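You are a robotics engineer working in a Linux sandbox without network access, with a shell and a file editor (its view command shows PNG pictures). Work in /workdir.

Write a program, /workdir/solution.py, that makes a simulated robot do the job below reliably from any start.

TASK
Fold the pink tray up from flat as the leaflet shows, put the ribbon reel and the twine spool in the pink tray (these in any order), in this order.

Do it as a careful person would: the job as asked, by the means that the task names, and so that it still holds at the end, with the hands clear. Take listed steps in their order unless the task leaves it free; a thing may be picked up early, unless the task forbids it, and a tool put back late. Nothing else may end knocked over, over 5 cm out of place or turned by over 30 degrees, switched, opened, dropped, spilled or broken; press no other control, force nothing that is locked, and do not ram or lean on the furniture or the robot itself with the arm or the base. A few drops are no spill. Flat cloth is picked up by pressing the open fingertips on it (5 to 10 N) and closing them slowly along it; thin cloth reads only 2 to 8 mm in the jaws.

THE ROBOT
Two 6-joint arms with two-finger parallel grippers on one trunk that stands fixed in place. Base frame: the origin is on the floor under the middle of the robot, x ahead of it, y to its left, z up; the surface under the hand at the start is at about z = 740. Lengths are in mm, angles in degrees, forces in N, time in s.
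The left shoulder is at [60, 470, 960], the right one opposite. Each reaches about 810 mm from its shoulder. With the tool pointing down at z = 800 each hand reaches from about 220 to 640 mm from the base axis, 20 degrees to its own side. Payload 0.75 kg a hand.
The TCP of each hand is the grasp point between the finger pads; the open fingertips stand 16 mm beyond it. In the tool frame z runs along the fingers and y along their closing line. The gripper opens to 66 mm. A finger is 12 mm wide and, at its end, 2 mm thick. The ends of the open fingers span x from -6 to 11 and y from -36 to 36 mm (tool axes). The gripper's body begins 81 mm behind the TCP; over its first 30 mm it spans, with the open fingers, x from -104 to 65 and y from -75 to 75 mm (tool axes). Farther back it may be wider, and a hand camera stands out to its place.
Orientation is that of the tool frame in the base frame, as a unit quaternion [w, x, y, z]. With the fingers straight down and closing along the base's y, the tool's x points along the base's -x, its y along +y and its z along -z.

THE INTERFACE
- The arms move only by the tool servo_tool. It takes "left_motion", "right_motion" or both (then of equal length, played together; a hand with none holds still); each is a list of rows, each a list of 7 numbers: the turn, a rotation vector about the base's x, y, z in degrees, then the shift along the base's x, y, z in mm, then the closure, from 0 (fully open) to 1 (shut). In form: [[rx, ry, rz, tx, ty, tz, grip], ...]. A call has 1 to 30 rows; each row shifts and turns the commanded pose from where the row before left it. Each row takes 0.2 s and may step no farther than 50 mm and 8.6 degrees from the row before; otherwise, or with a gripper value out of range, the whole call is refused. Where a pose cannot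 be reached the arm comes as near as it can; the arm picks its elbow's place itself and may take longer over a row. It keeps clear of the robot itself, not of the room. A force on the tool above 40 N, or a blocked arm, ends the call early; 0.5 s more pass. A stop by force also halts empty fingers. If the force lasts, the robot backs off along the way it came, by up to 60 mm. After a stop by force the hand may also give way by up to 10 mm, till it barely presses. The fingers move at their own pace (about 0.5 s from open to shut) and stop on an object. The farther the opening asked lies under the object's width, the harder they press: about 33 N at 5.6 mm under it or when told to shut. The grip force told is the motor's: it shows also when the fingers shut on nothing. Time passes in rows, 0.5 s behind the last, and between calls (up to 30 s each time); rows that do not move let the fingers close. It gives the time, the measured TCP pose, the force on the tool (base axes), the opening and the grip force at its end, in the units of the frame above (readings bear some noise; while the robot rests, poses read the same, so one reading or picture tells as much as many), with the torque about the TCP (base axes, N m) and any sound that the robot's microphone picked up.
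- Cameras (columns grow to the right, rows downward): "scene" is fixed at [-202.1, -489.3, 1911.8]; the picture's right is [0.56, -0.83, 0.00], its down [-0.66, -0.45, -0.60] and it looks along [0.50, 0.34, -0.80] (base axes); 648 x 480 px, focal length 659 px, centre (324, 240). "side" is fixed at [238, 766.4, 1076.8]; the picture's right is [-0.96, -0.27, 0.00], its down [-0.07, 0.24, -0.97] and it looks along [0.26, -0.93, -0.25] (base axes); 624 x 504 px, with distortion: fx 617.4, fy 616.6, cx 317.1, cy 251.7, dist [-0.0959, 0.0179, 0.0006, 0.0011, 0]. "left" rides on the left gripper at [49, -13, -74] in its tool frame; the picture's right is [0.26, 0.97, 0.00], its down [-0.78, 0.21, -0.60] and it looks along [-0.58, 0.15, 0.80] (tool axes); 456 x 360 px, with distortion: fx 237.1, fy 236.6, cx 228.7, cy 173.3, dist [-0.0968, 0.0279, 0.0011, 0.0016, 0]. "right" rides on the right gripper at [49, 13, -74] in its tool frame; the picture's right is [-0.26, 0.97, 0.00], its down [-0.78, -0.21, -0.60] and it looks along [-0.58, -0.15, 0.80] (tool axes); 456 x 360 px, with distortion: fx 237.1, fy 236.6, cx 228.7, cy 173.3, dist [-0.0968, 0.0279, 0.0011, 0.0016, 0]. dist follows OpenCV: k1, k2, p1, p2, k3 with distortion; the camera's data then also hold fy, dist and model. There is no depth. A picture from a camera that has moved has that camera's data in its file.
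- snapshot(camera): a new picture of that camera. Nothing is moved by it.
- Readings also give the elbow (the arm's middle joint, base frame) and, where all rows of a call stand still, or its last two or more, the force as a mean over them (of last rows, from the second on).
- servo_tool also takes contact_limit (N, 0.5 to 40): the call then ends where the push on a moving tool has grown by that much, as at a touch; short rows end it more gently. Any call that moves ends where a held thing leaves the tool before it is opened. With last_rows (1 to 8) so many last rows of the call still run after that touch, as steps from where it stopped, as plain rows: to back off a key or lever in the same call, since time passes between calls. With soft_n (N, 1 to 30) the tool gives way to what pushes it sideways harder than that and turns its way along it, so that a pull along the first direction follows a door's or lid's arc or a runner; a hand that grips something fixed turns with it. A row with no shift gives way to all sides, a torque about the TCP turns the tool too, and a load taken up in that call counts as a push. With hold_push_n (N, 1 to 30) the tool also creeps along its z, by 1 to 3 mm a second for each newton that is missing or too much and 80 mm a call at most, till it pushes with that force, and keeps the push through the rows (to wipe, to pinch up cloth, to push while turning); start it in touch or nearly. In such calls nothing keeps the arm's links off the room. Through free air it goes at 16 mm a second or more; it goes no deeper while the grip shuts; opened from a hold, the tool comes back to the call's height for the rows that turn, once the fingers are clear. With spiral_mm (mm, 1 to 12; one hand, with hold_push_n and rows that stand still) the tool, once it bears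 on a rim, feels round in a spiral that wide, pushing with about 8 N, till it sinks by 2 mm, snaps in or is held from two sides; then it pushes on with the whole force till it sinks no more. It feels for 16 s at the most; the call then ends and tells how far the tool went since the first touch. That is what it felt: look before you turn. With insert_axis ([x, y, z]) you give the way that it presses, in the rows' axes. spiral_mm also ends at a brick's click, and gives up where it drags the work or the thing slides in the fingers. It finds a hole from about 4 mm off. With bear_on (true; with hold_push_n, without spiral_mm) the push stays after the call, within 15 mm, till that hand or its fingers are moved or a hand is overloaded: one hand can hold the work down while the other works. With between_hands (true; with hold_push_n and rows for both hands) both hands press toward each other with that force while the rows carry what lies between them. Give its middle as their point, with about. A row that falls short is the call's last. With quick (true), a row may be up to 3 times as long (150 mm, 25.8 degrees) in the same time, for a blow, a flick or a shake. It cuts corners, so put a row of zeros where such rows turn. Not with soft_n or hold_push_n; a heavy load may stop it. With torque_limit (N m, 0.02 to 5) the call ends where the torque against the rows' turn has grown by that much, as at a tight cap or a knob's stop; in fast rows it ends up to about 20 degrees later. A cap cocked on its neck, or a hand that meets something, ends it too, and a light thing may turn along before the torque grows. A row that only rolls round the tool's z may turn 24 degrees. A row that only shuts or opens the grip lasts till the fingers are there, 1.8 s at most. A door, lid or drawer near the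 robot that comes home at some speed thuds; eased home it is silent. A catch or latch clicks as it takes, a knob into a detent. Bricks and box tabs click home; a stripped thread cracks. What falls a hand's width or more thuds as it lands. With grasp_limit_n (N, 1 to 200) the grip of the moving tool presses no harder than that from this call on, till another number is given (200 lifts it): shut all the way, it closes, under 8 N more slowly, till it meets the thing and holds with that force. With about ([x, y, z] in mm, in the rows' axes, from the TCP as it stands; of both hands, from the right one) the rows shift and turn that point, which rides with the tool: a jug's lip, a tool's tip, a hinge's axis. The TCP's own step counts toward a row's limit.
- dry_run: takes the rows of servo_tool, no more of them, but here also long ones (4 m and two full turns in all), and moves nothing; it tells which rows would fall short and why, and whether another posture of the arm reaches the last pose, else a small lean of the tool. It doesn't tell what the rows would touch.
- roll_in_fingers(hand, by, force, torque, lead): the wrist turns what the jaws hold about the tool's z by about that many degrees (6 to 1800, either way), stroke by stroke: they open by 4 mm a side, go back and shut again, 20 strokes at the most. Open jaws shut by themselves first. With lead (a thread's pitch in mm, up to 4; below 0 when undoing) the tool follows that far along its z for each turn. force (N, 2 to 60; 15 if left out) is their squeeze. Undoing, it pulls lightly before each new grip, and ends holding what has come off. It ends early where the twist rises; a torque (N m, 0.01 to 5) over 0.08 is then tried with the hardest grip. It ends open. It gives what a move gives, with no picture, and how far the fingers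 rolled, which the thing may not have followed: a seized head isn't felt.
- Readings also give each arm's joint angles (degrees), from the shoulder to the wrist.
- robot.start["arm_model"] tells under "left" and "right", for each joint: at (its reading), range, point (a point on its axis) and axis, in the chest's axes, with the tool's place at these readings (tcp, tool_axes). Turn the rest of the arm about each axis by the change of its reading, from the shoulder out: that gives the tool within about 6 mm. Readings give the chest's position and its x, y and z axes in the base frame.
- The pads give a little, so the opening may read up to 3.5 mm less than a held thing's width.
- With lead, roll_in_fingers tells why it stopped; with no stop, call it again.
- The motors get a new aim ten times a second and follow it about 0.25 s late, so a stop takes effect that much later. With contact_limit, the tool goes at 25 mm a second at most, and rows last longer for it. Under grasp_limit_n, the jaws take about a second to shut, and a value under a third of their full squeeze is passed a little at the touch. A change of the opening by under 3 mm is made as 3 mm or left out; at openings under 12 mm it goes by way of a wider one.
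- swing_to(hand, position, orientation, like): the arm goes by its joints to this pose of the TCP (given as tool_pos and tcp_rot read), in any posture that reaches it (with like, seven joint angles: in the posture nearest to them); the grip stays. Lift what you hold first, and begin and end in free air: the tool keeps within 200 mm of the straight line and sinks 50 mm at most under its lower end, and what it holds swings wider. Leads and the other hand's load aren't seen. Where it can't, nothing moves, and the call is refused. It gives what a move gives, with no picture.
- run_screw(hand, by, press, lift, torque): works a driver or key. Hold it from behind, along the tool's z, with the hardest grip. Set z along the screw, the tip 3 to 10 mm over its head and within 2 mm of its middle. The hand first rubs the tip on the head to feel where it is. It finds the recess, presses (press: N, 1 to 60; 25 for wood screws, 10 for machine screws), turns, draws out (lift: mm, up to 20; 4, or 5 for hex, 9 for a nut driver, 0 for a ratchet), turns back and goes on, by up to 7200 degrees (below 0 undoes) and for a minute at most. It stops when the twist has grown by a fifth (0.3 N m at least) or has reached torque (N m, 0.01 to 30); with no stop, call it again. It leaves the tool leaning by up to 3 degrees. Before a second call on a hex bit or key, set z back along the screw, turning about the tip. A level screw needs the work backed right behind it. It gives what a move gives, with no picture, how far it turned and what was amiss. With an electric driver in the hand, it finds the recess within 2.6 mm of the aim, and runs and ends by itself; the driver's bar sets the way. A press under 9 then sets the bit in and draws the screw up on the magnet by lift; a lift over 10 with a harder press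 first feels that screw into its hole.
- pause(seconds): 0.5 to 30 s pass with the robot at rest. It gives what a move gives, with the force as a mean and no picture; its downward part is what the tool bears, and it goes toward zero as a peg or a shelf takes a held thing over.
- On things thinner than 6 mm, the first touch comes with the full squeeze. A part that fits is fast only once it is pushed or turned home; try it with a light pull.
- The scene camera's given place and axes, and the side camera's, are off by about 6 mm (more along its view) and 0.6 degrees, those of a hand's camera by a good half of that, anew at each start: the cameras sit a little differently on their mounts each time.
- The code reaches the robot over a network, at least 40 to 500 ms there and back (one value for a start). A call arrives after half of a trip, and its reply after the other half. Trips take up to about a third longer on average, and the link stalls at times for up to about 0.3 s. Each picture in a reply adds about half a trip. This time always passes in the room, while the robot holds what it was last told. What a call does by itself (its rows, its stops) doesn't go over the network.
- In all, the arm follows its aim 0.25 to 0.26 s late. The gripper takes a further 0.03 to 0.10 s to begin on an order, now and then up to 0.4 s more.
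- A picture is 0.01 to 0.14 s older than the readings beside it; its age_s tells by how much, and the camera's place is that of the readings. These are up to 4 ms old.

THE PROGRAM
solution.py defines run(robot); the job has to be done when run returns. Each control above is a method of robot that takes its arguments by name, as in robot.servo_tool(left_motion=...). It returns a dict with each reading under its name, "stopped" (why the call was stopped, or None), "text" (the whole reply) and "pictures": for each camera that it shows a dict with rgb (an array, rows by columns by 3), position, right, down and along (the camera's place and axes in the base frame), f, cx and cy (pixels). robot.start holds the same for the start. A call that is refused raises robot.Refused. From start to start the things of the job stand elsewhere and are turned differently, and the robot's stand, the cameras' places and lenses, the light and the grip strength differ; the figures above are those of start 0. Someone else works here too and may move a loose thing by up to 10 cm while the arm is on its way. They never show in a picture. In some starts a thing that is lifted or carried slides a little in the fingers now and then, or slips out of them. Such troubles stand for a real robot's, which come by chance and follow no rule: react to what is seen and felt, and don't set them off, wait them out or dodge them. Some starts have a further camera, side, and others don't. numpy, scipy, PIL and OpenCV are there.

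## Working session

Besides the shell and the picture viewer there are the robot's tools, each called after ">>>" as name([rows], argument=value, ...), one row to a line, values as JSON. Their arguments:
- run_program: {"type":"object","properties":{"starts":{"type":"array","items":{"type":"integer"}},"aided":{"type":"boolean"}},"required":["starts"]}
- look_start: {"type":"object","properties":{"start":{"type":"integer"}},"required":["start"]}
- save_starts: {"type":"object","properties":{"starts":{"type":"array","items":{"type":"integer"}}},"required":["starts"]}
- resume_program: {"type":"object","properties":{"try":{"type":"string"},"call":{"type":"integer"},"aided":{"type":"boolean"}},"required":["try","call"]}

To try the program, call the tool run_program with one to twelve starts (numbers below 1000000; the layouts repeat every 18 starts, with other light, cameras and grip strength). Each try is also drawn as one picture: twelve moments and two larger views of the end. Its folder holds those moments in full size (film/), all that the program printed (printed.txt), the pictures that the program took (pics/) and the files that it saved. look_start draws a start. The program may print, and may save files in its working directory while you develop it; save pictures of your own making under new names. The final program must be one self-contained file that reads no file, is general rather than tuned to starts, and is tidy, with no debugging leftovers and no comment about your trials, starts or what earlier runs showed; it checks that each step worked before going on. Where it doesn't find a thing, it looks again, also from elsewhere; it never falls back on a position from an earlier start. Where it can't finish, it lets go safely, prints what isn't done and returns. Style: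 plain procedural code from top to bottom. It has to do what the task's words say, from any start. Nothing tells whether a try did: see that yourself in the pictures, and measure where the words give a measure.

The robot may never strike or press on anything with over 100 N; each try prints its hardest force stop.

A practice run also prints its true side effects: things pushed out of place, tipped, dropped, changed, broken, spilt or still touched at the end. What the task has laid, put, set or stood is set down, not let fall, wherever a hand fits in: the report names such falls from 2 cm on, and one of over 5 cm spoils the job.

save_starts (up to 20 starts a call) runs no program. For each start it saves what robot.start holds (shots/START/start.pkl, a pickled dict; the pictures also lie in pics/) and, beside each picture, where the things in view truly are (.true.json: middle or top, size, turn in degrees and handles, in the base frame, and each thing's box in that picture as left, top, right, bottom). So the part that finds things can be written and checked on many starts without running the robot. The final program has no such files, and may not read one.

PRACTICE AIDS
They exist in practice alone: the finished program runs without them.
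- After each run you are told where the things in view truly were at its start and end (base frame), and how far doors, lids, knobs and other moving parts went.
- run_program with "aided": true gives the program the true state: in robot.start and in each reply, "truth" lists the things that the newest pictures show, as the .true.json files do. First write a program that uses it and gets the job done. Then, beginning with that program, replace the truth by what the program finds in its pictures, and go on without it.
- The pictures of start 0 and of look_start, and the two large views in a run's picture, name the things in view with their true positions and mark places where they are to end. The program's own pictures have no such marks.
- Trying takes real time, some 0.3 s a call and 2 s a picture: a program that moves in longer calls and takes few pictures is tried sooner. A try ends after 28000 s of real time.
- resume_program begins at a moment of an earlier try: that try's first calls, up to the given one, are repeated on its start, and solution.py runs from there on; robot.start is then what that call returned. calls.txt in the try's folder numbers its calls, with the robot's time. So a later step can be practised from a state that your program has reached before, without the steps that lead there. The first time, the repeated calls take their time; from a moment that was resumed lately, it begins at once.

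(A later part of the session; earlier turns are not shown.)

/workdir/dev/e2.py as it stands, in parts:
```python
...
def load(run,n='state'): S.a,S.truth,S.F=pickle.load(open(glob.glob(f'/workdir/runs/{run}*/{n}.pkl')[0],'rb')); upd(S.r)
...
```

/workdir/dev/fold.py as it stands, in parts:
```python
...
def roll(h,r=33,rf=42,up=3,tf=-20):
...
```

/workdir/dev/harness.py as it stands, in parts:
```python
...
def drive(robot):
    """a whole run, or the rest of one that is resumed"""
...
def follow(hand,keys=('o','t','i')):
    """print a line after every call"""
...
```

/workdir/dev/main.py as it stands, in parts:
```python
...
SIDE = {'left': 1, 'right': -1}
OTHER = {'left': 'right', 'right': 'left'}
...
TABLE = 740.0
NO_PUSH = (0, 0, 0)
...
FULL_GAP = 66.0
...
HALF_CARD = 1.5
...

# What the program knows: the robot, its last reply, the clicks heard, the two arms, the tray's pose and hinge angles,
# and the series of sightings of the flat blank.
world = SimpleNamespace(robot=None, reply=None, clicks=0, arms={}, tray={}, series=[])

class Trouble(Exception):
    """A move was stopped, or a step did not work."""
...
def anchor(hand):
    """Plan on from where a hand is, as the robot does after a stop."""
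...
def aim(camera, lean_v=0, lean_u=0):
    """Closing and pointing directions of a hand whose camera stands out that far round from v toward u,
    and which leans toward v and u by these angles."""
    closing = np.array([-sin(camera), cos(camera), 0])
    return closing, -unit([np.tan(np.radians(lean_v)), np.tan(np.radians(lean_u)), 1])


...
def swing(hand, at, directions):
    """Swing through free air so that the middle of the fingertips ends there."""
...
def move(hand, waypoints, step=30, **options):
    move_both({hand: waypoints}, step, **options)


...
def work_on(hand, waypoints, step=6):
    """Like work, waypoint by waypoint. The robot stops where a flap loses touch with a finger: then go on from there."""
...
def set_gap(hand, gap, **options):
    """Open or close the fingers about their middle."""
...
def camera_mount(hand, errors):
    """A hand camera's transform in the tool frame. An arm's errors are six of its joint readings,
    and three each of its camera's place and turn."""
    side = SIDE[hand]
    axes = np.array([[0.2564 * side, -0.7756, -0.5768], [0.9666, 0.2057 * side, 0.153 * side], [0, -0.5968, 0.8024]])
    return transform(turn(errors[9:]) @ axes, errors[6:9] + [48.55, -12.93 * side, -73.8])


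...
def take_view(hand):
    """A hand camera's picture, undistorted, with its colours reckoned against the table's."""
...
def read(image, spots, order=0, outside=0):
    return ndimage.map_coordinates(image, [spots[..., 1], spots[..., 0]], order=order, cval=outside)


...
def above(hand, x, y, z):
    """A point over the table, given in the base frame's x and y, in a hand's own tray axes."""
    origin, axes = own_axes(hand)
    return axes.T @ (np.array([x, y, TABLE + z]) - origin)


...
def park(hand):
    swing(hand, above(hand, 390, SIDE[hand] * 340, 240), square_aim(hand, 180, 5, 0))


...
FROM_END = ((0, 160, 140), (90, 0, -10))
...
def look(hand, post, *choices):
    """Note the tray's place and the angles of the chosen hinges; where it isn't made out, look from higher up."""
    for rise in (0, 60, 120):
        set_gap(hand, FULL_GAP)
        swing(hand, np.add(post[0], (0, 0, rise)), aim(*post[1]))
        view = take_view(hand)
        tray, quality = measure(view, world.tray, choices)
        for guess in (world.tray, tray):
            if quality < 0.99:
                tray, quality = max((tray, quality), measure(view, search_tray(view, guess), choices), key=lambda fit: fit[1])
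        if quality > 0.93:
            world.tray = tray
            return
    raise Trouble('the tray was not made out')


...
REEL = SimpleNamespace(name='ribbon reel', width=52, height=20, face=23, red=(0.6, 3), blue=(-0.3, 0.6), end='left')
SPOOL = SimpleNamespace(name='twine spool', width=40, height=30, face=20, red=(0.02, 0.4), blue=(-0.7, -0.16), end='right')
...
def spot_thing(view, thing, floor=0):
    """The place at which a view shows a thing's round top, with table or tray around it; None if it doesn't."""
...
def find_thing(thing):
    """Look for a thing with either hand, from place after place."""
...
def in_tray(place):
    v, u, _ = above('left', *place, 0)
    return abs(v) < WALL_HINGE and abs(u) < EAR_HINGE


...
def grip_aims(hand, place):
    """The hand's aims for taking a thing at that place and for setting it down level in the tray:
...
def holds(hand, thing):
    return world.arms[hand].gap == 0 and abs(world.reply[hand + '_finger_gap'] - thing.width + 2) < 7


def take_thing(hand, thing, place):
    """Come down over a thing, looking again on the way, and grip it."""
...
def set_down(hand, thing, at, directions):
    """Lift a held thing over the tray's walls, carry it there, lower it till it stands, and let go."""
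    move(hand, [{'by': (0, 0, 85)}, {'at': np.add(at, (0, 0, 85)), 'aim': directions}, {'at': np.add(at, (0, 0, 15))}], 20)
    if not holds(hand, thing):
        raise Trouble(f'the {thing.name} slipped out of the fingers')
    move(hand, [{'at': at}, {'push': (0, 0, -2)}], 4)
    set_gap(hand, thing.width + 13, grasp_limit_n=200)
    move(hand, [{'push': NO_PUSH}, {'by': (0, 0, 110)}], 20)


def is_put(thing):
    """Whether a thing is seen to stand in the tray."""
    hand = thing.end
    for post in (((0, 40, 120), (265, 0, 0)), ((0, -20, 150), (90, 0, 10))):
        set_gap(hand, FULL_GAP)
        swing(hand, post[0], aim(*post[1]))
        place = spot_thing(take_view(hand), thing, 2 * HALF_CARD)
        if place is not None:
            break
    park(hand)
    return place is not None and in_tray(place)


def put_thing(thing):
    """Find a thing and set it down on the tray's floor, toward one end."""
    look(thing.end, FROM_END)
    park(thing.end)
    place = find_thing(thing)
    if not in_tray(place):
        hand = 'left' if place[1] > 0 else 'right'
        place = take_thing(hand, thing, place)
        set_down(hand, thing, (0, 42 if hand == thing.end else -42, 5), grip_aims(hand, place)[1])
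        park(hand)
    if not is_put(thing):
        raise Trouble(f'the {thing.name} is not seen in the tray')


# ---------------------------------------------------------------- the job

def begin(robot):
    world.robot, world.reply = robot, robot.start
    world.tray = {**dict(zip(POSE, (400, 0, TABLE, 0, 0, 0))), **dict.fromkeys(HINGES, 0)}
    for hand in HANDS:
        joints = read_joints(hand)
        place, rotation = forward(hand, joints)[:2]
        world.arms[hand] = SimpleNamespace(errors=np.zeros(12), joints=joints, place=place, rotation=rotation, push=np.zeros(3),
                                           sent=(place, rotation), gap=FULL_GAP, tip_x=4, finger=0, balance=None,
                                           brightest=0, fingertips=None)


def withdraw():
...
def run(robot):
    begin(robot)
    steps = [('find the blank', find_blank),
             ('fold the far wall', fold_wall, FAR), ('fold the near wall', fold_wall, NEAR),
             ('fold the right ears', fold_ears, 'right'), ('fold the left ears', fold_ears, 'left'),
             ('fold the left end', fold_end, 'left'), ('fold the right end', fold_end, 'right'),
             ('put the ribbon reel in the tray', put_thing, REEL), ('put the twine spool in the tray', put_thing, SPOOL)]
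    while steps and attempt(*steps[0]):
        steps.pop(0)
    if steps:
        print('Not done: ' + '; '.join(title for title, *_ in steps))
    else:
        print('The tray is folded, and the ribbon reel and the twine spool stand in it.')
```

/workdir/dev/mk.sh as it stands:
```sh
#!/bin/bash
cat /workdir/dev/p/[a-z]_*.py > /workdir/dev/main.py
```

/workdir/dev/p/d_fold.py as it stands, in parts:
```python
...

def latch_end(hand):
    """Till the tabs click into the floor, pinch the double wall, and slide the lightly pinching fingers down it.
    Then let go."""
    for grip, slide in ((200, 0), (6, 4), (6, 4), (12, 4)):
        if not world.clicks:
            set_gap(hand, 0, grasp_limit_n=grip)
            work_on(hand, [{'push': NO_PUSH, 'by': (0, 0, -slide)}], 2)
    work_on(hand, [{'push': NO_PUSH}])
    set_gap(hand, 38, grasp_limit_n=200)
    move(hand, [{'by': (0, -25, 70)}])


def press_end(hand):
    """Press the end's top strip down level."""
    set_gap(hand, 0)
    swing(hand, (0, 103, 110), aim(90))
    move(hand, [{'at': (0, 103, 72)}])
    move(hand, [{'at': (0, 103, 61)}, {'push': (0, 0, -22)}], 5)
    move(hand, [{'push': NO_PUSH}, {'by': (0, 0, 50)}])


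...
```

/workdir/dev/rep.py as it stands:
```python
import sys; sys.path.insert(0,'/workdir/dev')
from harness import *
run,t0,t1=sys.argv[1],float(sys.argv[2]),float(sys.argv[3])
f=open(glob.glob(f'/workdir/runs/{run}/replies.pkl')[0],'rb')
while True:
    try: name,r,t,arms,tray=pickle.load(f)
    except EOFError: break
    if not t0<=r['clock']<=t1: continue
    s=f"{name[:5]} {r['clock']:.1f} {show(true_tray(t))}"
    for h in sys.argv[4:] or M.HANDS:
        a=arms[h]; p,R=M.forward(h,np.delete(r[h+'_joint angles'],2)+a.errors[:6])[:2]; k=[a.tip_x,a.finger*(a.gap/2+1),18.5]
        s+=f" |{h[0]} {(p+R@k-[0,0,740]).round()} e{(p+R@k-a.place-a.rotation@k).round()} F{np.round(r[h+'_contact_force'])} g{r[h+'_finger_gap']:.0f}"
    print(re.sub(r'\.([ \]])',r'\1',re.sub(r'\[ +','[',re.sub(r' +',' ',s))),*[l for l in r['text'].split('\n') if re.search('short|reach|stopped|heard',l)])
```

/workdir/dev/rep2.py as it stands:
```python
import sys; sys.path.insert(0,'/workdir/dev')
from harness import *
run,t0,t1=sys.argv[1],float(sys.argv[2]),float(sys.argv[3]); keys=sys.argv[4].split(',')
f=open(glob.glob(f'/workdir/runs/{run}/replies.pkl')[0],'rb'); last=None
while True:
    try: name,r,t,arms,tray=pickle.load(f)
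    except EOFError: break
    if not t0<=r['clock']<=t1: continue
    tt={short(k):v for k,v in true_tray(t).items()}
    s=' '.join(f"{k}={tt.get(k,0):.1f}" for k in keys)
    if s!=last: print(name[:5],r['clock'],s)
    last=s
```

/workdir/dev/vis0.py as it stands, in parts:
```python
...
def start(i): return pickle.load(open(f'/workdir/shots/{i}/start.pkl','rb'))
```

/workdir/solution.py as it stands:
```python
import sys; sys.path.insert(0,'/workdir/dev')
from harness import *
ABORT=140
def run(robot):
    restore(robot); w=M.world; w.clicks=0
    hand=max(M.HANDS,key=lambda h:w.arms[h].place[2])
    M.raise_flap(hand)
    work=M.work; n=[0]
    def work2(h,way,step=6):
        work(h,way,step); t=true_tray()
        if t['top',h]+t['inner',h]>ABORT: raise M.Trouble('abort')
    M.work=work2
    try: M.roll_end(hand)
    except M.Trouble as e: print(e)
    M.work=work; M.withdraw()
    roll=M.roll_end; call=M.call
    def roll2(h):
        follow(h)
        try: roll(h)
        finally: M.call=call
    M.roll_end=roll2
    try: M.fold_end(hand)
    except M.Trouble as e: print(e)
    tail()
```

>>> resume_program(try="054_start2", call=277, aided=true)

```text
start 2: the program ran to its end; ended at 868 s after 78 calls; force stops 0; side effects: none; picture: runs/059_start2/film.png
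truly, at the start (base frame, mm): pink tray middle [357.0, 17.0, 741.0], turned 66.0 degrees; ribbon reel middle [393.0, 383.0, 750.0], turned -88.0 degrees; pink tray inside top [354.0, 18.0, 743.0], turned 66.0 degrees; twine spool middle [383.0, -289.0, 755.0], turned 73.0 degrees; pink tray left front ear middle [389.0, -145.0, 741.0], turned to 0.0 degrees (shut 90.0, open 0.0); pink tray left outer wall middle [301.0, -109.0, 741.0], turned to 0.0 degrees (shut 90.0, open 0.0); pink tray left wall top middle [288.0, -139.0, 741.0], turned to 0.0 degrees (shut 90.0, open 0.0); pink tray front wall middle [445.0, -22.0, 741.0], turned to 0.0 degrees (shut 90.0, open 0.0); pink tray left inner wall middle [275.0, -168.0, 741.0], turned to 0.0 degrees (shut 90.0, open 0.0); pink tray left back ear middle [216.0, -68.0, 741.0], turned to 0.0 degrees (shut 90.0, open 0.0); pink tray back wall middle [270.0, 56.0, 741.0], turned to 0.0 degrees (shut 90.0, open 0.0); pink tray right back ear middle [326.0, 178.0, 741.0], turned to 0.0 degrees (shut 90.0, open 0.0); pink tray right inner wall middle [440.0, 201.0, 741.0], turned to 0.0 degrees (shut 90.0, open 0.0); pink tray right wall top middle [427.0, 172.0, 741.0], turned to 0.0 degrees (shut 90.0, open 0.0); pink tray right outer wall middle [413.0, 142.0, 741.0], turned to 0.0 degrees (shut 90.0, open 0.0); pink tray right front ear middle [498.0, 101.0, 741.0], turned to 0.0 degrees (shut 90.0, open 0.0)
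truly, at the end (base frame, mm): pink tray middle [342.0, -24.0, 741.0], turned 89.0 degrees; ribbon reel middle [393.0, 383.0, 750.0], turned -88.0 degrees; pink tray inside top [338.0, -24.0, 743.0], turned 89.0 degrees; twine spool middle [383.0, -289.0, 755.0], turned 73.0 degrees; pink tray right wall top middle [345.0, 120.0, 791.0], turned to 46.2 degrees (shut 90.0, open 0.0); pink tray right inner wall middle [345.0, 92.0, 802.0], turned to 64.9 degrees (shut 90.0, open 0.0); pink tray left inner wall middle [338.0, -225.0, 742.0], turned to -0.0 degrees (shut 90.0, open 0.0); pink tray right outer wall middle [345.0, 102.0, 765.0], turned to 52.0 degrees (shut 90.0, open 0.0); pink tray left wall top middle [339.0, -194.0, 742.0], turned to 0.2 degrees (shut 90.0, open 0.0); pink tray right back ear middle [308.0, 82.0, 769.0], turned to 89.3 degrees (shut 90.0, open 0.0); pink tray right front ear middle [380.0, 81.0, 769.0], turned to 89.4 degrees (shut 90.0, open 0.0); pink tray left outer wall middle [340.0, -161.0, 742.0], turned to 0.1 degrees (shut 90.0, open 0.0); pink tray left back ear middle [304.0, -129.0, 769.0], turned to 87.4 degrees (shut 90.0, open 0.0); pink tray left front ear middle [376.0, -130.0, 769.0], turned to 88.6 degrees (shut 90.0, open 0.0); foam sticker f middle [490.0, -473.0, 754.0], turned -90.0 degrees; pink tray back wall middle [276.0, -23.0, 771.0], turned to 91.3 degrees (shut 90.0, open 0.0)
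truly, parts that move: pink tray left front ear turns from 90 (shut) to 0 (open) degrees: 0 at the start, 0 to 88.7 on the way, 88.6 at the end; pink tray left outer wall turns from 90 (shut) to 0 (open) degrees: 0 at the start, 0 to 0.1 on the way, 0.1 at the end; pink tray left wall top turns from 90 (shut) to 0 (open) degrees: 0 at the start, 0 to 0.2 on the way, 0.2 at the end; pink tray front wall turns from 90 (shut) to 0 (open) degrees: 0 at the start, 0 to 92 on the way, 91.3 at the end; pink tray left inner wall turns from 90 (shut) to 0 (open) degrees: 0 at the start, 0 to 0 on the way, -0 at the end; pink tray left back ear turns from 90 (shut) to 0 (open) degrees: 0 at the start, 0 to 87.5 on the way, 87.4 at the end; pink tray back wall turns from 90 (shut) to 0 (open) degrees: 0 at the start, 0 to 92 on the way, 91.3 at the end; pink tray right back ear turns from 90 (shut) to 0 (open) degrees: 0 at the start, 0 to 90.1 on the way, 89.3 at the end
resumed 054_start2 pre
 look v1 t729 q1.06 x=346/346 y=-11/-13 yaw=-0/0 oL=10/10 tL=-1/-0 iL=-0/0 | efR=89 wf=92 enR=88 wn=92 enL=90 efL=91
abort
 trouble t762 x=347 y=-14 efR=89 wf=91 enR=88 iL=73 tL=79 wn=91 enL=90 oL=88 efL=90
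 withdrawn t775 x=342 y=-25 yaw=-1 efR=89 wf=91 enR=87 iL=37 tL=44 wn=91 enL=89 oL=51 efL=89
 look v2 t778 q1.08 x=344/342 y=-22/-25 yaw=-0/-1 oL=50/51 tL=39/44 iL=42/37 | efR=89 wf=91 enR=87 wn=91 enL=89 efL=89
 look v3 t786 q1.07 x=345/342 y=-23/-25 yaw=-1/-1 | efR=89 wf=91 enR=87 iL=37 tL=44 wn=91 enL=89 oL=51 efL=89
 look v4 t800 q1.08 x=344/342 y=-22/-25 yaw=-0/-1 wf=91/91 wn=92/91 | efR=89 enR=87 iL=37 tL=44 enL=89 oL=51 efL=89
 look v5 t804 q1.05 x=343/342 y=-23/-25 yaw=-0/-1 oL=49/51 tL=28/44 iL=54/37 | efR=89 wf=91 enR=87 wn=91 enL=89 efL=89
808 o51 t44 i37 y-25 [-39 181 135] e[1 -1 0] g59
810 o51 t44 i37 y-25 [-11 168 176] e[1 0 0] g59
812 o51 t44 i37 y-25 [-12 164 83] e[0 0 -2] g59
814 o54 t46 i37 y-25 [-11 119 80] e[1 1 0] g59
816 o60 t49 i40 y-25 [-13 105 80] e[-1 -5 4] g48
817 o60 t48 i40 y-25 [-13 105 80] e[-1 -5 4] g48
818 o63 t50 i42 y-25 [-13 98 78] e[-1 -4 2] g48
820 o69 t50 i41 y-25 [-13 90 78] e[-1 -4 3] g48
821 o76 t50 i41 y-25 [-13 82 76] e[-1 -4 3] g48
822 o80 t51 i41 y-25 [-13 75 71] e[-1 -3 1] g48
823 o87 t51 i41 y-25 [-13 67 67] e[-1 -4 1] g48
824 o90 t53 i42 y-25 [-13 62 62] e[-1 -2 1] g48
826 o90 t57 i46 y-25 [-12 60 56] e[0 3 -1] g49
827 o90 t62 i49 y-25 [-11 61 49] e[1 1 1] g49
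828 o90 t65 i56 y-25 [-10 58 38] e[2 -1 1] g52
830 o88 t71 i65 y-25 [-12 66 29] e[0 0 -1] g49
831 o88 t79 i73 y-25 [-11 77 20] e[1 4 -3] g46
832 o89 t86 i78 y-25 [-11 88 13] e[1 8 -5] g44
833 o89 t82 i84 y-25 [-11 90 14] e[1 4 -2] g38
835 o89 t77 i93 y-25 [-11 94 15] e[1 1 0] g33
836 o90 t71 i104 y-24 [-11 97 17] e[1 -1 3] g27
 latch_end t852 x=342 y=-24 yaw=-1 efR=89 wf=91 enR=87 iL=109 tL=69 wn=91 enL=90 oL=90 efL=90 |l [-10 69 71] e[1 0 0] F[1 2 -3] g38
 look v6 t863 q1.07 x=345/342 y=-19/-24 yaw=-1/-1 oL=53/52 tL=55/46 iL=55/65 | efR=89 wf=91 enR=87 wn=91 enL=89 efL=89
the end sprang open
END t867 x=342 y=-24 yaw=-1 efR=89 wf=91 enR=87 iL=65 tL=46 wn=91 enL=89 oL=52 efL=89
.
```

```bash
cd /workdir; python3 dev/rep.py 059_start2 836 860 left | sed 's/ e[fn]R=[0-9]*//g; s/ w[fn]=[0-9]*//g' | cut -c1-200;  python3 dev/rep2.py 059_start2 835 860 oL,tL,iL,efL,enL
```

```text
servo 836.0 x=342 y=-24 yaw=-1 iL=104 tL=71 enL=90 oL=90 efL=90 |l [333 76 15] e[1 -1 3] F[6 -20 -3] g27
servo 837.5 x=342 y=-24 yaw=-1 iL=112 tL=68 enL=90 oL=90 efL=90 |l [332 90 19] e[1 -0 2] F[-2 -4 -0] g19
servo 838.9 x=342 y=-24 yaw=-1 iL=112 tL=68 enL=90 oL=90 efL=90 |l [333 89 20] e[1 -1 3] F[-1 2 2] g19
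servo 840.3 x=342 y=-24 yaw=-1 iL=111 tL=69 enL=90 oL=90 efL=90 |l [332 89 20] e[1 -1 3] F[1 1 1] g19
servo 841.6 x=342 y=-24 yaw=-1 iL=111 tL=69 enL=90 oL=90 efL=90 |l [333 89 20] e[1 -0 7] F[-6 10 10] g19
servo 843.0 x=342 y=-24 yaw=-1 iL=111 tL=69 enL=90 oL=90 efL=90 |l [332 90 19] e[1 -0 6] F[-2 3 5] g19
servo 844.8 x=342 y=-24 yaw=-1 iL=108 tL=72 enL=90 oL=90 efL=90 |l [333 89 17] e[1 0 8] F[-4 9 14] g20
servo 846.2 x=342 y=-24 yaw=-1 iL=108 tL=72 enL=90 oL=90 efL=90 |l [333 90 18] e[1 -1 8] F[-4 9 8] g20
servo 847.5 x=342 y=-24 yaw=-1 iL=108 tL=72 enL=90 oL=90 efL=90 |l [333 89 17] e[1 -1 12] F[-8 15 20] g20
servo 848.5 x=342 y=-24 yaw=-1 iL=108 tL=72 enL=90 oL=90 efL=90 |l [333 89 16] e[1 -0 12] F[-3 5 12] g20
servo 850.2 x=342 y=-24 yaw=-1 iL=109 tL=69 enL=90 oL=90 efL=90 |l [334 87 12] e[2 -3 7] F[-2 3 3] g38
servo 851.6 x=342 y=-24 yaw=-1 iL=109 tL=69 enL=90 oL=90 efL=90 |l [334 47 69] e[1 0 0] F[1 2 -3] g38
servo 854.7 x=342 y=-24 yaw=-1 iL=109 tL=69 enL=90 oL=90 efL=90 |l [347 236 189] e[1 -2 1] F[5 -6 -1] g38
servo 859.1 x=342 y=-24 yaw=-1 iL=65 tL=46 enL=89 oL=52 efL=89 |l [346 237 189] e[1 -0 1] F[4 -6 -1] g38
servo 836.0 oL=89.5 tL=70.7 iL=103.7 efL=89.6 enL=89.6
servo 837.5 oL=90.4 tL=67.8 iL=112.2 efL=90.0 enL=90.0
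servo 840.3 oL=90.4 tL=68.9 iL=111.1 efL=90.0 enL=90.0
servo 841.6 oL=90.4 tL=69.0 iL=111.0 efL=90.0 enL=90.0
servo 843.0 oL=90.4 tL=69.1 iL=110.8 efL=90.0 enL=90.0
servo 844.8 oL=90.4 tL=71.9 iL=108.2 efL=90.0 enL=90.0
servo 847.5 oL=90.4 tL=72.0 iL=108.1 efL=90.0 enL=90.0
servo 848.5 oL=90.4 tL=72.3 iL=107.8 efL=90.0 enL=90.0
servo 850.2 oL=89.9 tL=69.4 iL=108.9 efL=89.6 enL=89.6
servo 859.1 oL=52.0 tL=46.2 iL=64.9 efL=89.4 enL=89.3
```

```bash
cd /workdir; python3 - <<'EOF'
p='dev/p/d_fold.py'; s=open(p).read()
a=s.index('def latch_end'); b=s.index('def press_end')
s=s[:a]+'''def latch_end(hand):
    """Pinch the double wall flat, then drag the inner wall down with its fingertip till the tabs click into the floor."""
    for force in (8, 11):
        if not world.clicks:
            set_gap(hand, 0)
            set_gap(hand, world.reply[hand + '_finger_gap'] + 5)
            work_on(hand, [{'push': (0, force, 0)}, {'push': (0, force, -force)}, {'push': (0, force, -3)}])
    work_on(hand, [{'push': NO_PUSH}])
    set_gap(hand, 38)
    move(hand, [{'by': (0, -25, 70)}])


'''+s[b:]
open(p,'w').write(s)
p='solution.py'; s=open(p).read()
s=s.replace('''        follow(h)
        try: roll(h)
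        finally: M.call=call
    M.roll_end=roll2''','''        roll(h); follow(h)
    M.roll_end=roll2''')
open(p,'w').write(s)
EOF
dev/mk.sh
```

```text
(no output)
```

>>> resume_program(try="054_start2", call=277, aided=true)

```text
start 2: the program ran to its end; ended at 882 s after 86 calls; force stops 0; side effects: none; picture: runs/060_start2/film.png
truly, at the start (base frame, mm): pink tray middle [357.0, 17.0, 741.0], turned 66.0 degrees; ribbon reel middle [393.0, 383.0, 750.0], turned -88.0 degrees; pink tray inside top [354.0, 18.0, 743.0], turned 66.0 degrees; twine spool middle [383.0, -289.0, 755.0], turned 73.0 degrees; pink tray left front ear middle [389.0, -145.0, 741.0], turned to 0.0 degrees (shut 90.0, open 0.0); pink tray left outer wall middle [301.0, -109.0, 741.0], turned to 0.0 degrees (shut 90.0, open 0.0); pink tray left wall top middle [288.0, -139.0, 741.0], turned to 0.0 degrees (shut 90.0, open 0.0); pink tray front wall middle [445.0, -22.0, 741.0], turned to 0.0 degrees (shut 90.0, open 0.0); pink tray left inner wall middle [275.0, -168.0, 741.0], turned to 0.0 degrees (shut 90.0, open 0.0); pink tray left back ear middle [216.0, -68.0, 741.0], turned to 0.0 degrees (shut 90.0, open 0.0); pink tray back wall middle [270.0, 56.0, 741.0], turned to 0.0 degrees (shut 90.0, open 0.0); pink tray right back ear middle [326.0, 178.0, 741.0], turned to 0.0 degrees (shut 90.0, open 0.0); pink tray right inner wall middle [440.0, 201.0, 741.0], turned to 0.0 degrees (shut 90.0, open 0.0); pink tray right wall top middle [427.0, 172.0, 741.0], turned to 0.0 degrees (shut 90.0, open 0.0); pink tray right outer wall middle [413.0, 142.0, 741.0], turned to 0.0 degrees (shut 90.0, open 0.0); pink tray right front ear middle [498.0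, 101.0, 741.0], turned to 0.0 degrees (shut 90.0, open 0.0)
truly, at the end (base frame, mm): pink tray middle [343.0, -20.0, 741.0], turned 89.0 degrees; ribbon reel middle [393.0, 383.0, 750.0], turned -88.0 degrees; pink tray inside top [339.0, -20.0, 743.0], turned 89.0 degrees; twine spool middle [383.0, -289.0, 755.0], turned 73.0 degrees; pink tray right wall top middle [344.0, 86.0, 799.0], turned to 90.7 degrees (shut 90.0, open 0.0); pink tray left inner wall middle [339.0, -221.0, 742.0], turned to -0.0 degrees (shut 90.0, open 0.0); pink tray right outer wall middle [344.0, 89.0, 771.0], turned to 89.5 degrees (shut 90.0, open 0.0); pink tray left wall top middle [340.0, -189.0, 742.0], turned to 0.1 degrees (shut 90.0, open 0.0); pink tray right inner wall middle [344.0, 82.0, 771.0], turned to 88.6 degrees (shut 90.0, open 0.0); pink tray right front ear middle [380.0, 85.0, 769.0], turned to 89.6 degrees (shut 90.0, open 0.0); pink tray right back ear middle [308.0, 86.0, 769.0], turned to 89.6 degrees (shut 90.0, open 0.0); pink tray left outer wall middle [340.0, -157.0, 742.0], turned to 0.1 degrees (shut 90.0, open 0.0); pink tray left back ear middle [305.0, -125.0, 769.0], turned to 87.3 degrees (shut 90.0, open 0.0); pink tray left front ear middle [377.0, -126.0, 769.0], turned to 88.5 degrees (shut 90.0, open 0.0); foam sticker f middle [490.0, -473.0, 754.0], turned -90.0 degrees; pink tray front wall middle [408.0, -21.0, 771.0], turned to 91.3 degrees (shut 90.0, open 0.0)
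truly, parts that move: pink tray left front ear turns from 90 (shut) to 0 (open) degrees: 0 at the start, 0 to 88.7 on the way, 88.5 at the end; pink tray left outer wall turns from 90 (shut) to 0 (open) degrees: 0 at the start, 0 to 0.2 on the way, 0.1 at the end; pink tray left wall top turns from 90 (shut) to 0 (open) degrees: 0 at the start, 0 to 0.2 on the way, 0.1 at the end; pink tray front wall turns from 90 (shut) to 0 (open) degrees: 0 at the start, 0 to 92 on the way, 91.3 at the end; pink tray left inner wall turns from 90 (shut) to 0 (open) degrees: 0 at the start, 0 to 0 on the way, -0 at the end; pink tray left back ear turns from 90 (shut) to 0 (open) degrees: 0 at the start, 0 to 87.5 on the way, 87.3 at the end; pink tray back wall turns from 90 (shut) to 0 (open) degrees: 0 at the start, 0 to 92 on the way, 91.3 at the end; pink tray right back ear turns from 90 (shut) to 0 (open) degrees: 0 at the start, 0 to 90.1 on the way, 89.6 at the end
resumed 054_start2 pre
 look v1 t729 q1.07 x=346/346 y=-10/-13 yaw=-0/0 oL=10/10 tL=-1/-0 iL=0/0 | efR=89 wf=92 enR=88 wn=92 enL=90 efL=91
abort
 trouble t760 x=347 y=-14 efR=89 wf=91 enR=88 iL=72 tL=79 wn=91 enL=90 oL=88 efL=90
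 withdrawn t773 x=342 y=-25 yaw=-1 efR=89 wf=91 enR=88 iL=36 tL=44 wn=91 enL=89 oL=51 efL=89
 look v2 t776 q1.08 x=345/342 y=-23/-25 yaw=-0/-1 oL=50/51 tL=39/44 iL=42/36 | efR=89 wf=91 enR=88 wn=91 enL=89 efL=89
 look v3 t784 q1.07 x=344/342 y=-23/-25 yaw=-0/-1 | efR=89 wf=91 enR=88 iL=36 tL=44 wn=91 enL=89 oL=51 efL=89
 look v4 t798 q1.08 x=344/342 y=-21/-25 yaw=-0/-1 wf=91/91 wn=92/91 | efR=89 enR=87 iL=36 tL=44 enL=89 oL=51 efL=89
 look v5 t801 q1.06 x=345/342 y=-21/-25 yaw=-0/-1 oL=50/51 tL=39/44 iL=41/36 | efR=89 wf=91 enR=87 wn=91 enL=89 efL=89
836 o90 t69 i111 y-22 [-13 112 21] e[0 0 2] g19
837 o90 t70 i110 y-22 [-13 115 21] e[0 2 2] g26
838 o90 t70 i110 y-22 [-12 102 17] e[0 2 3] g25
840 o90 t72 i108 y-22 [-12 102 16] e[0 2 1] g26
841 o90 t73 i107 y-22 [-12 102 15] e[0 2 1] g26
842 o90 t72 i108 y-20 [-13 114 20] e[0 1 1] g19
844 o90 t73 i107 y-20 [-11 117 19] e[2 4 0] g26
845 o90 t73 i107 y-20 [-10 104 14] e[2 5 0] g27
847 o90 t73 i107 y-20 [-10 104 14] e[2 4 0] g26
848 o90 t74 i106 y-20 [-10 104 13] e[2 5 -2] g27
850 o90 t74 i105 y-20 [-10 103 14] e[2 3 -1] g24
852 o90 t74 i105 y-20 [-13 115 18] e[0 2 -1] g38
853 o90 t74 i105 y-20 [-11 69 82] e[1 0 -1] g38
 latch_end t853 x=343 y=-20 yaw=-1 efR=88 wf=91 enR=87 iL=105 tL=74 wn=91 enL=90 oL=90 efL=90 |l [-11 69 82] e[1 -0 -1] F[-0 0 -6] g38
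856 o90 t74 i105 y-20 [1 258 190] e[1 -2 0] g38
860 o90 t74 i105 y-20 [0 260 190] e[0 0 0] g38
862 o90 t74 i105 y-20 [1 260 190] e[1 0 0] g66
864 o90 t74 i105 y-20 [1 160 140] e[1 0 0] g66
 look v6 t864 q1.08 x=345/343 y=-18/-20 yaw=-1/-1 oL=89/90 tL=90/74 iL=90/105 | efR=88 wf=91 enR=87 wn=91 enL=90 efL=90
869 o90 t74 i105 y-20 [2 259 191] e[2 -1 1] g66
870 o90 t74 i105 y-20 [0 260 190] e[0 0 0] g0
872 o90 t74 i105 y-20 [-2 102 110] e[-2 -1 0] g0
873 o90 t74 i105 y-20 [-2 101 72] e[-2 -2 0] g0
  heard click, click
876 o90 t90 i90 y-20 [-2 101 61] e[-2 -2 0] g0
879 o90 t91 i89 y-20 [-1 101 110] e[-1 -2 -1] g0
 press_end t879 x=343 y=-20 yaw=-1 efR=88 wf=91 enR=87 iL=89 tL=91 wn=91 enL=90 oL=90 efL=90 |l [-1 101 110] e[-1 -2 -1] F[-1 0 -5] g0
882 o90 t91 i89 y-20 [1 259 191] e[1 -1 1] g0
END t882 x=343 y=-20 yaw=-1 efR=88 wf=91 enR=87 iL=89 tL=91 wn=91 enL=90 oL=90 efL=90
.
```

```bash
cd /workdir; ls shots | tr '\n' ' '; python3 - <<'EOF'
import pickle,glob,numpy as np,cv2
ims=[]
for d in sorted(glob.glob('shots/*/start.pkl'),key=lambda s:int(s.split('/')[1])):
    s=pickle.load(open(d,'rb'))
    o=d.split('/')[1]
    for h in ('left','right'):
        rgb=np.asarray(s['pictures'][h]['rgb'],np.float32)
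        b=rgb[rgb[...,1]>np.percentile(rgb[...,1],70)]
        if len(b)==0: o+=' EMPTY'; continue
        bal=np.median(b[:,1:2]/(b+1e-3),axis=0)
        ok=rgb[rgb.max(2)<250]; b2=ok[ok[:,1]>np.percentile(ok[:,1],70)]; bal2=np.median(b2[:,1:2]/(b2+1e-3),axis=0)
        o+=f" | {np.median(b,0).round()} sat{(rgb.max(2)>=250).mean():.2f} {bal[[0,2]].round(2)} {bal2[[0,2]].round(2)}"
    print(o)
EOF
```

```text
0 1 10 11 12 13 14 15 16 17 2 3 4 5 6 7 8 9 0 | [186. 177. 158.] sat0.00 [0.95 1.12] [0.95 1.12] | [223. 227. 211.] sat0.00 [1.02 1.08] [1.02 1.08]
1 | [240. 233. 218.] sat0.01 [0.97 1.07] [0.97 1.07] | [195. 184. 170.] sat0.00 [0.95 1.08] [0.95 1.08]
2 | [186. 184. 180.] sat0.00 [0.99 1.02] [0.99 1.02] | [215. 211. 202.] sat0.00 [0.99 1.04] [0.99 1.04]
3 | [209. 193. 180.] sat0.00 [0.92 1.08] [0.92 1.08] | [230. 226. 216.] sat0.00 [0.98 1.05] [0.98 1.05]
4 | [239. 229. 212.] sat0.06 [0.96 1.09] [0.96 1.09] | [198. 196. 190.] sat0.00 [0.99 1.04] [0.99 1.04]
5 | [184. 181. 170.] sat0.00 [0.99 1.06] [0.99 1.06] | [219. 213. 201.] sat0.00 [0.97 1.06] [0.97 1.06]
6 | [237. 224. 205.] sat0.04 [0.94 1.09] [0.94 1.09] | [238. 228. 217.] sat0.02 [0.96 1.05] [0.96 1.05]
7 | [230. 215. 193.] sat0.00 [0.93 1.13] [0.93 1.13] | [246. 231. 207.] sat0.22 [0.94 1.12] [0.94 1.12]
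8 | [224. 209. 186.] sat0.00 [0.93 1.12] [0.93 1.12] | [231. 225. 204.] sat0.00 [0.98 1.1 ] [0.98 1.1 ]
9 | [223. 206. 189.] sat0.00 [0.93 1.09] [0.93 1.09] | [207. 201. 189.] sat0.00 [0.98 1.06] [0.98 1.06]
10 | [252. 252. 244.] sat0.26 [1.   1.03] [1.01 1.04] | [210. 199. 187.] sat0.00 [0.98 1.06] [0.98 1.06]
11 | [224. 213. 200.] sat0.00 [0.96 1.06] [0.96 1.06] | [203. 196. 183.] sat0.00 [0.97 1.07] [0.97 1.07]
12 | [230. 203. 176.] sat0.13 [0.88 1.15] [0.88 1.15] | [189. 177. 158.] sat0.00 [0.95 1.12] [0.95 1.12]
13 | [232. 222. 205.] sat0.00 [0.96 1.08] [0.96 1.08] | [186. 178. 167.] sat0.00 [0.95 1.06] [0.95 1.06]
14 | [177. 173. 158.] sat0.00 [0.98 1.09] [0.98 1.09] | [214. 211. 192.] sat0.00 [0.99 1.09] [0.99 1.09]
15 | [227. 176. 162.] sat0.04 [0.92 1.11] [0.92 1.11] | [224. 202. 173.] sat0.01 [0.94 1.14] [0.94 1.14]
16 | [182. 173. 163.] sat0.00 [0.95 1.06] [0.95 1.06] | [230. 227. 213.] sat0.00 [1.   1.06] [1.   1.06]
17 | [228. 229. 223.] sat0.11 [1.03 1.03] [1.03 1.03] | [194. 201. 192.] sat0.00 [1.03 1.05] [1.03 1.05]
```

>>> save_starts(starts=[100,101,102,103,104,105,106,107,108,109,110,111,112,113,114,115,116,117,118,119])

```text
shots/100: start.pkl, pics/000_scene.true.json, pics/000_right.true.json, pics/000_left.true.json, pics/000_side.true.json
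shots/101: start.pkl, pics/000_scene.true.json, pics/000_right.true.json, pics/000_left.true.json, pics/000_side.true.json
shots/102: start.pkl, pics/000_scene.true.json, pics/000_right.true.json, pics/000_left.true.json, pics/000_side.true.json
shots/103: start.pkl, pics/000_scene.true.json, pics/000_right.true.json, pics/000_left.true.json, pics/000_side.true.json
shots/104: start.pkl, pics/000_scene.true.json, pics/000_right.true.json, pics/000_left.true.json, pics/000_side.true.json
shots/105: start.pkl, pics/000_scene.true.json, pics/000_right.true.json, pics/000_left.true.json, pics/000_side.true.json
shots/106: start.pkl, pics/000_scene.true.json, pics/000_right.true.json, pics/000_left.true.json, pics/000_side.true.json
shots/107: start.pkl, pics/000_scene.true.json, pics/000_right.true.json, pics/000_left.true.json, pics/000_side.true.json
shots/108: start.pkl, pics/000_scene.true.json, pics/000_right.true.json, pics/000_left.true.json, pics/000_side.true.json
shots/109: start.pkl, pics/000_scene.true.json, pics/000_right.true.json, pics/000_left.true.json, pics/000_side.true.json
shots/110: start.pkl, pics/000_scene.true.json, pics/000_right.true.json, pics/000_left.true.json, pics/000_side.true.json
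shots/111: start.pkl, pics/000_scene.true.json, pics/000_right.true.json, pics/000_left.true.json, pics/000_side.true.json
shots/112: start.pkl, pics/000_scene.true.json, pics/000_right.true.json, pics/000_left.true.json, pics/000_side.true.json
shots/113: start.pkl, pics/000_scene.true.json, pics/000_right.true.json, pics/000_left.true.json, pics/000_side.true.json
shots/114: start.pkl, pics/000_scene.true.json, pics/000_right.true.json, pics/000_left.true.json, pics/000_side.true.json
shots/115: start.pkl, pics/000_scene.true.json, pics/000_right.true.json, pics/000_left.true.json, pics/000_side.true.json
shots/116: start.pkl, pics/000_scene.true.json, pics/000_right.true.json, pics/000_left.true.json, pics/000_side.true.json
shots/117: start.pkl, pics/000_scene.true.json, pics/000_right.true.json, pics/000_left.true.json, pics/000_side.true.json
shots/118: start.pkl, pics/000_scene.true.json, pics/000_right.true.json, pics/000_left.true.json, pics/000_side.true.json
shots/119: start.pkl, pics/000_scene.true.json, pics/000_right.true.json, pics/000_left.true.json, pics/000_side.true.json
```

```bash
cd /workdir; cat > dev/colour.py <<'EOF'
import pickle,glob,numpy as np,cv2,sys
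rows=[]
for d in sorted(glob.glob('shots/*/start.pkl'),key=lambda s:int(s.split('/')[1])):
    s=pickle.load(open(d,'rb'))
    for h in ('left','right'):
        rgb=np.asarray(s['pictures'][h]['rgb'],np.float32)
        b=rgb[rgb[...,1]>=np.percentile(rgb[...,1],70)]
        bal=np.median(b[:,1:2]/(b+1e-3),axis=0)
        soft=cv2.GaussianBlur(rgb*bal,(0,0),.8)+4
        red,blue=np.log(soft[...,0]/soft[...,1]),np.log(soft[...,2]/soft[...,1])
        m=(red>.09)&(red<1)&(blue>-.1)&(rgb.max(2)>110)
        m=cv2.erode(m.astype(np.uint8),np.ones((9,9),np.uint8))>0
        if m.sum()<1500: continue
        rows.append((np.percentile(red[m],10),d.split('/')[1],h,np.median(b,0),np.median(rgb[m],0),np.percentile(red[m],[10,50,90]).round(2),np.percentile(blue[m],[10,50,90]).round(2)))
rows.sort(key=lambda r:r[0])
for r in rows[:10]+rows[-3:]: print(*r[1:])
print(len(rows))
EOF
python3 dev/colour.py
```

```text
105 left [250. 221. 191.] [224. 148. 138.] [0.18 0.29 0.32] [0.04 0.07 0.08]
17 left [227. 229. 223.] [243. 191. 201.] [0.22 0.26 0.28] [0.07 0.08 0.09]
12 left [230. 202. 175.] [249. 170. 161.] [0.22 0.25 0.29] [0.07 0.09 0.09]
8 left [224. 208. 185.] [233. 168. 164.] [0.24 0.25 0.27] [0.08 0.09 0.09]
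105 right [232. 227. 204.] [176. 123. 118.] [0.24 0.31 0.34] [0.04 0.06 0.08]
7 right [245. 231. 206.] [252. 180. 174.] [0.25 0.27 0.29] [0.06 0.07 0.08]
103 left [244. 241. 232.] [243. 183. 190.] [0.25 0.26 0.31] [0.03 0.07 0.07]
117 left [223. 214. 208.] [218. 160. 166.] [0.25 0.26 0.27] [0.07 0.07 0.08]
10 left [252. 252. 244.] [245. 187. 197.] [0.26 0.27 0.31] [0.04 0.08 0.09]
118 left [238. 237. 225.] [226. 170. 173.] [0.26 0.27 0.32] [0.03 0.07 0.08]
116 right [242. 235. 204.] [212. 153. 143.] [0.28 0.29 0.31] [0.04 0.07 0.08]
14 right [213. 210. 191.] [157. 114. 114.] [0.29 0.3  0.32] [0.07 0.08 0.09]
108 right [254. 253. 232.] [239. 171. 166.] [0.31 0.32 0.34] [0.02 0.06 0.06]
76
```

```bash
cd /workdir; python3 - <<'EOF'
p='dev/p/e_things.py'; s=open(p).read()
a=s.index('def is_put')
s=s[:a]+'''def is_put(thing):
    """Whether a thing is seen to stand in the tray. Notes where it does."""
    hand = thing.end
    for at, leans in (((0, 40, 120), (265, 0, 0)), ((0, -20, 150), (90, 0, 10))):
        set_gap(hand, FULL_GAP)
        swing(hand, at, aim(*leans))
        place = spot_thing(take_view(hand), thing, 2 * HALF_CARD)
        if place is not None:
            break
    park(hand)
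    world.put[thing.name] = place if place is not None and in_tray(place) else None
    return world.put[thing.name] is not None


def free_spot(hand, thing):
    """A spot on the tray's floor, toward the thing's own end if nothing stands in the way there."""
    spots = [np.array([0, SIDE[hand] * SIDE[thing.end] * u, 5]) for u in (42, -42, 56, -56)]
    taken = [above(hand, *place, 5) for place in world.put.values() if place is not None]
    return max(spots, key=lambda spot: min([62] + [np.linalg.norm(spot - other) for other in taken]))


def put_thing(thing):
    """Find a thing and set it down on the tray's floor. Where it can't get there, it goes back to where it stood."""
    look(thing.end, FROM_END)
    if is_put(thing):
        return
    place = find_thing(thing)
    if not in_tray(place):
        hand = 'left' if place[1] > 0 else 'right'
        place = take_thing(hand, thing, place)
        try:
            look(OTHER[hand], FROM_END)
            park(OTHER[hand])
            set_down(hand, thing, free_spot(hand, thing), grip_aims(hand, place)[1])
        except Trouble:
            if holds(hand, thing):
                anchor(hand)
                set_down(hand, thing, above(hand, *place, 3), grip_aims(hand, place)[0])
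            raise
        park(hand)
    if not is_put(thing):
        raise Trouble(f'the {thing.name} is not seen in the tray')
'''
s=s.replace("""    move(hand, [{'by': (0, 0, 85)}, {'at': np.add(at, (0, 0, 85)), 'aim': directions}, {'at': np.add(at, (0, 0, 15))}], 20)
""","""    rise = max(TABLE + 105 - world.arms[hand].place[2], 0)
    move(hand, [{'by': (0, 0, rise), 'push': NO_PUSH}, {'at': at + (0, 0, 85), 'aim': directions}, {'at': at + (0, 0, 15)}], 20)
""")
open(p,'w').write(s)
p='dev/p/a_base.py'; s=open(p).read()
s=s.replace('''# What the program knows: the robot, its last reply, the clicks heard, the two arms, the tray's pose and hinge angles,
# and the series of sightings of the flat blank.
world = SimpleNamespace(robot=None, reply=None, clicks=0, arms={}, tray={}, series=[])''','''# What the program knows: the robot, its last reply, the clicks heard in this step, the two arms, the tray's pose and
# hinge angles, the series of sightings of the flat blank, and the places of the things seen in the tray.
world = SimpleNamespace(robot=None, reply=None, clicks=0, arms={}, tray={}, series=[], put={})''')
open(p,'w').write(s)
p='dev/p/c_calib.py'; s=open(p).read()
s=s.replace('''            side = SIDE[hand]
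            middle''','''            set_gap(hand, FULL_GAP)
            side = SIDE[hand]
            middle''')
open(p,'w').write(s)
p='dev/p/f_run.py'; s=open(p).read()
s=s.replace("('put the twine spool in the tray', put_thing, SPOOL)]","('put the twine spool in the tray', put_thing, SPOOL),\n             ('see the ribbon reel still in the tray', put_thing, REEL)]")
open(p,'w').write(s)
EOF
dev/mk.sh; cat > dev/drive.py <<'EOF'
import sys; sys.path.insert(0,'/workdir/dev')
from harness import *
def run(robot): drive(robot)
EOF
cp dev/drive.py solution.py; python3 -m pyflakes dev/main.py 2>&1 | head; sed -n '/^def tail/,/^def drive/p' dev/harness.py
```

```text
python3.13: No module named pyflakes
def tail():
    st('END'); print('.\n'*1)
def drive(robot):
```

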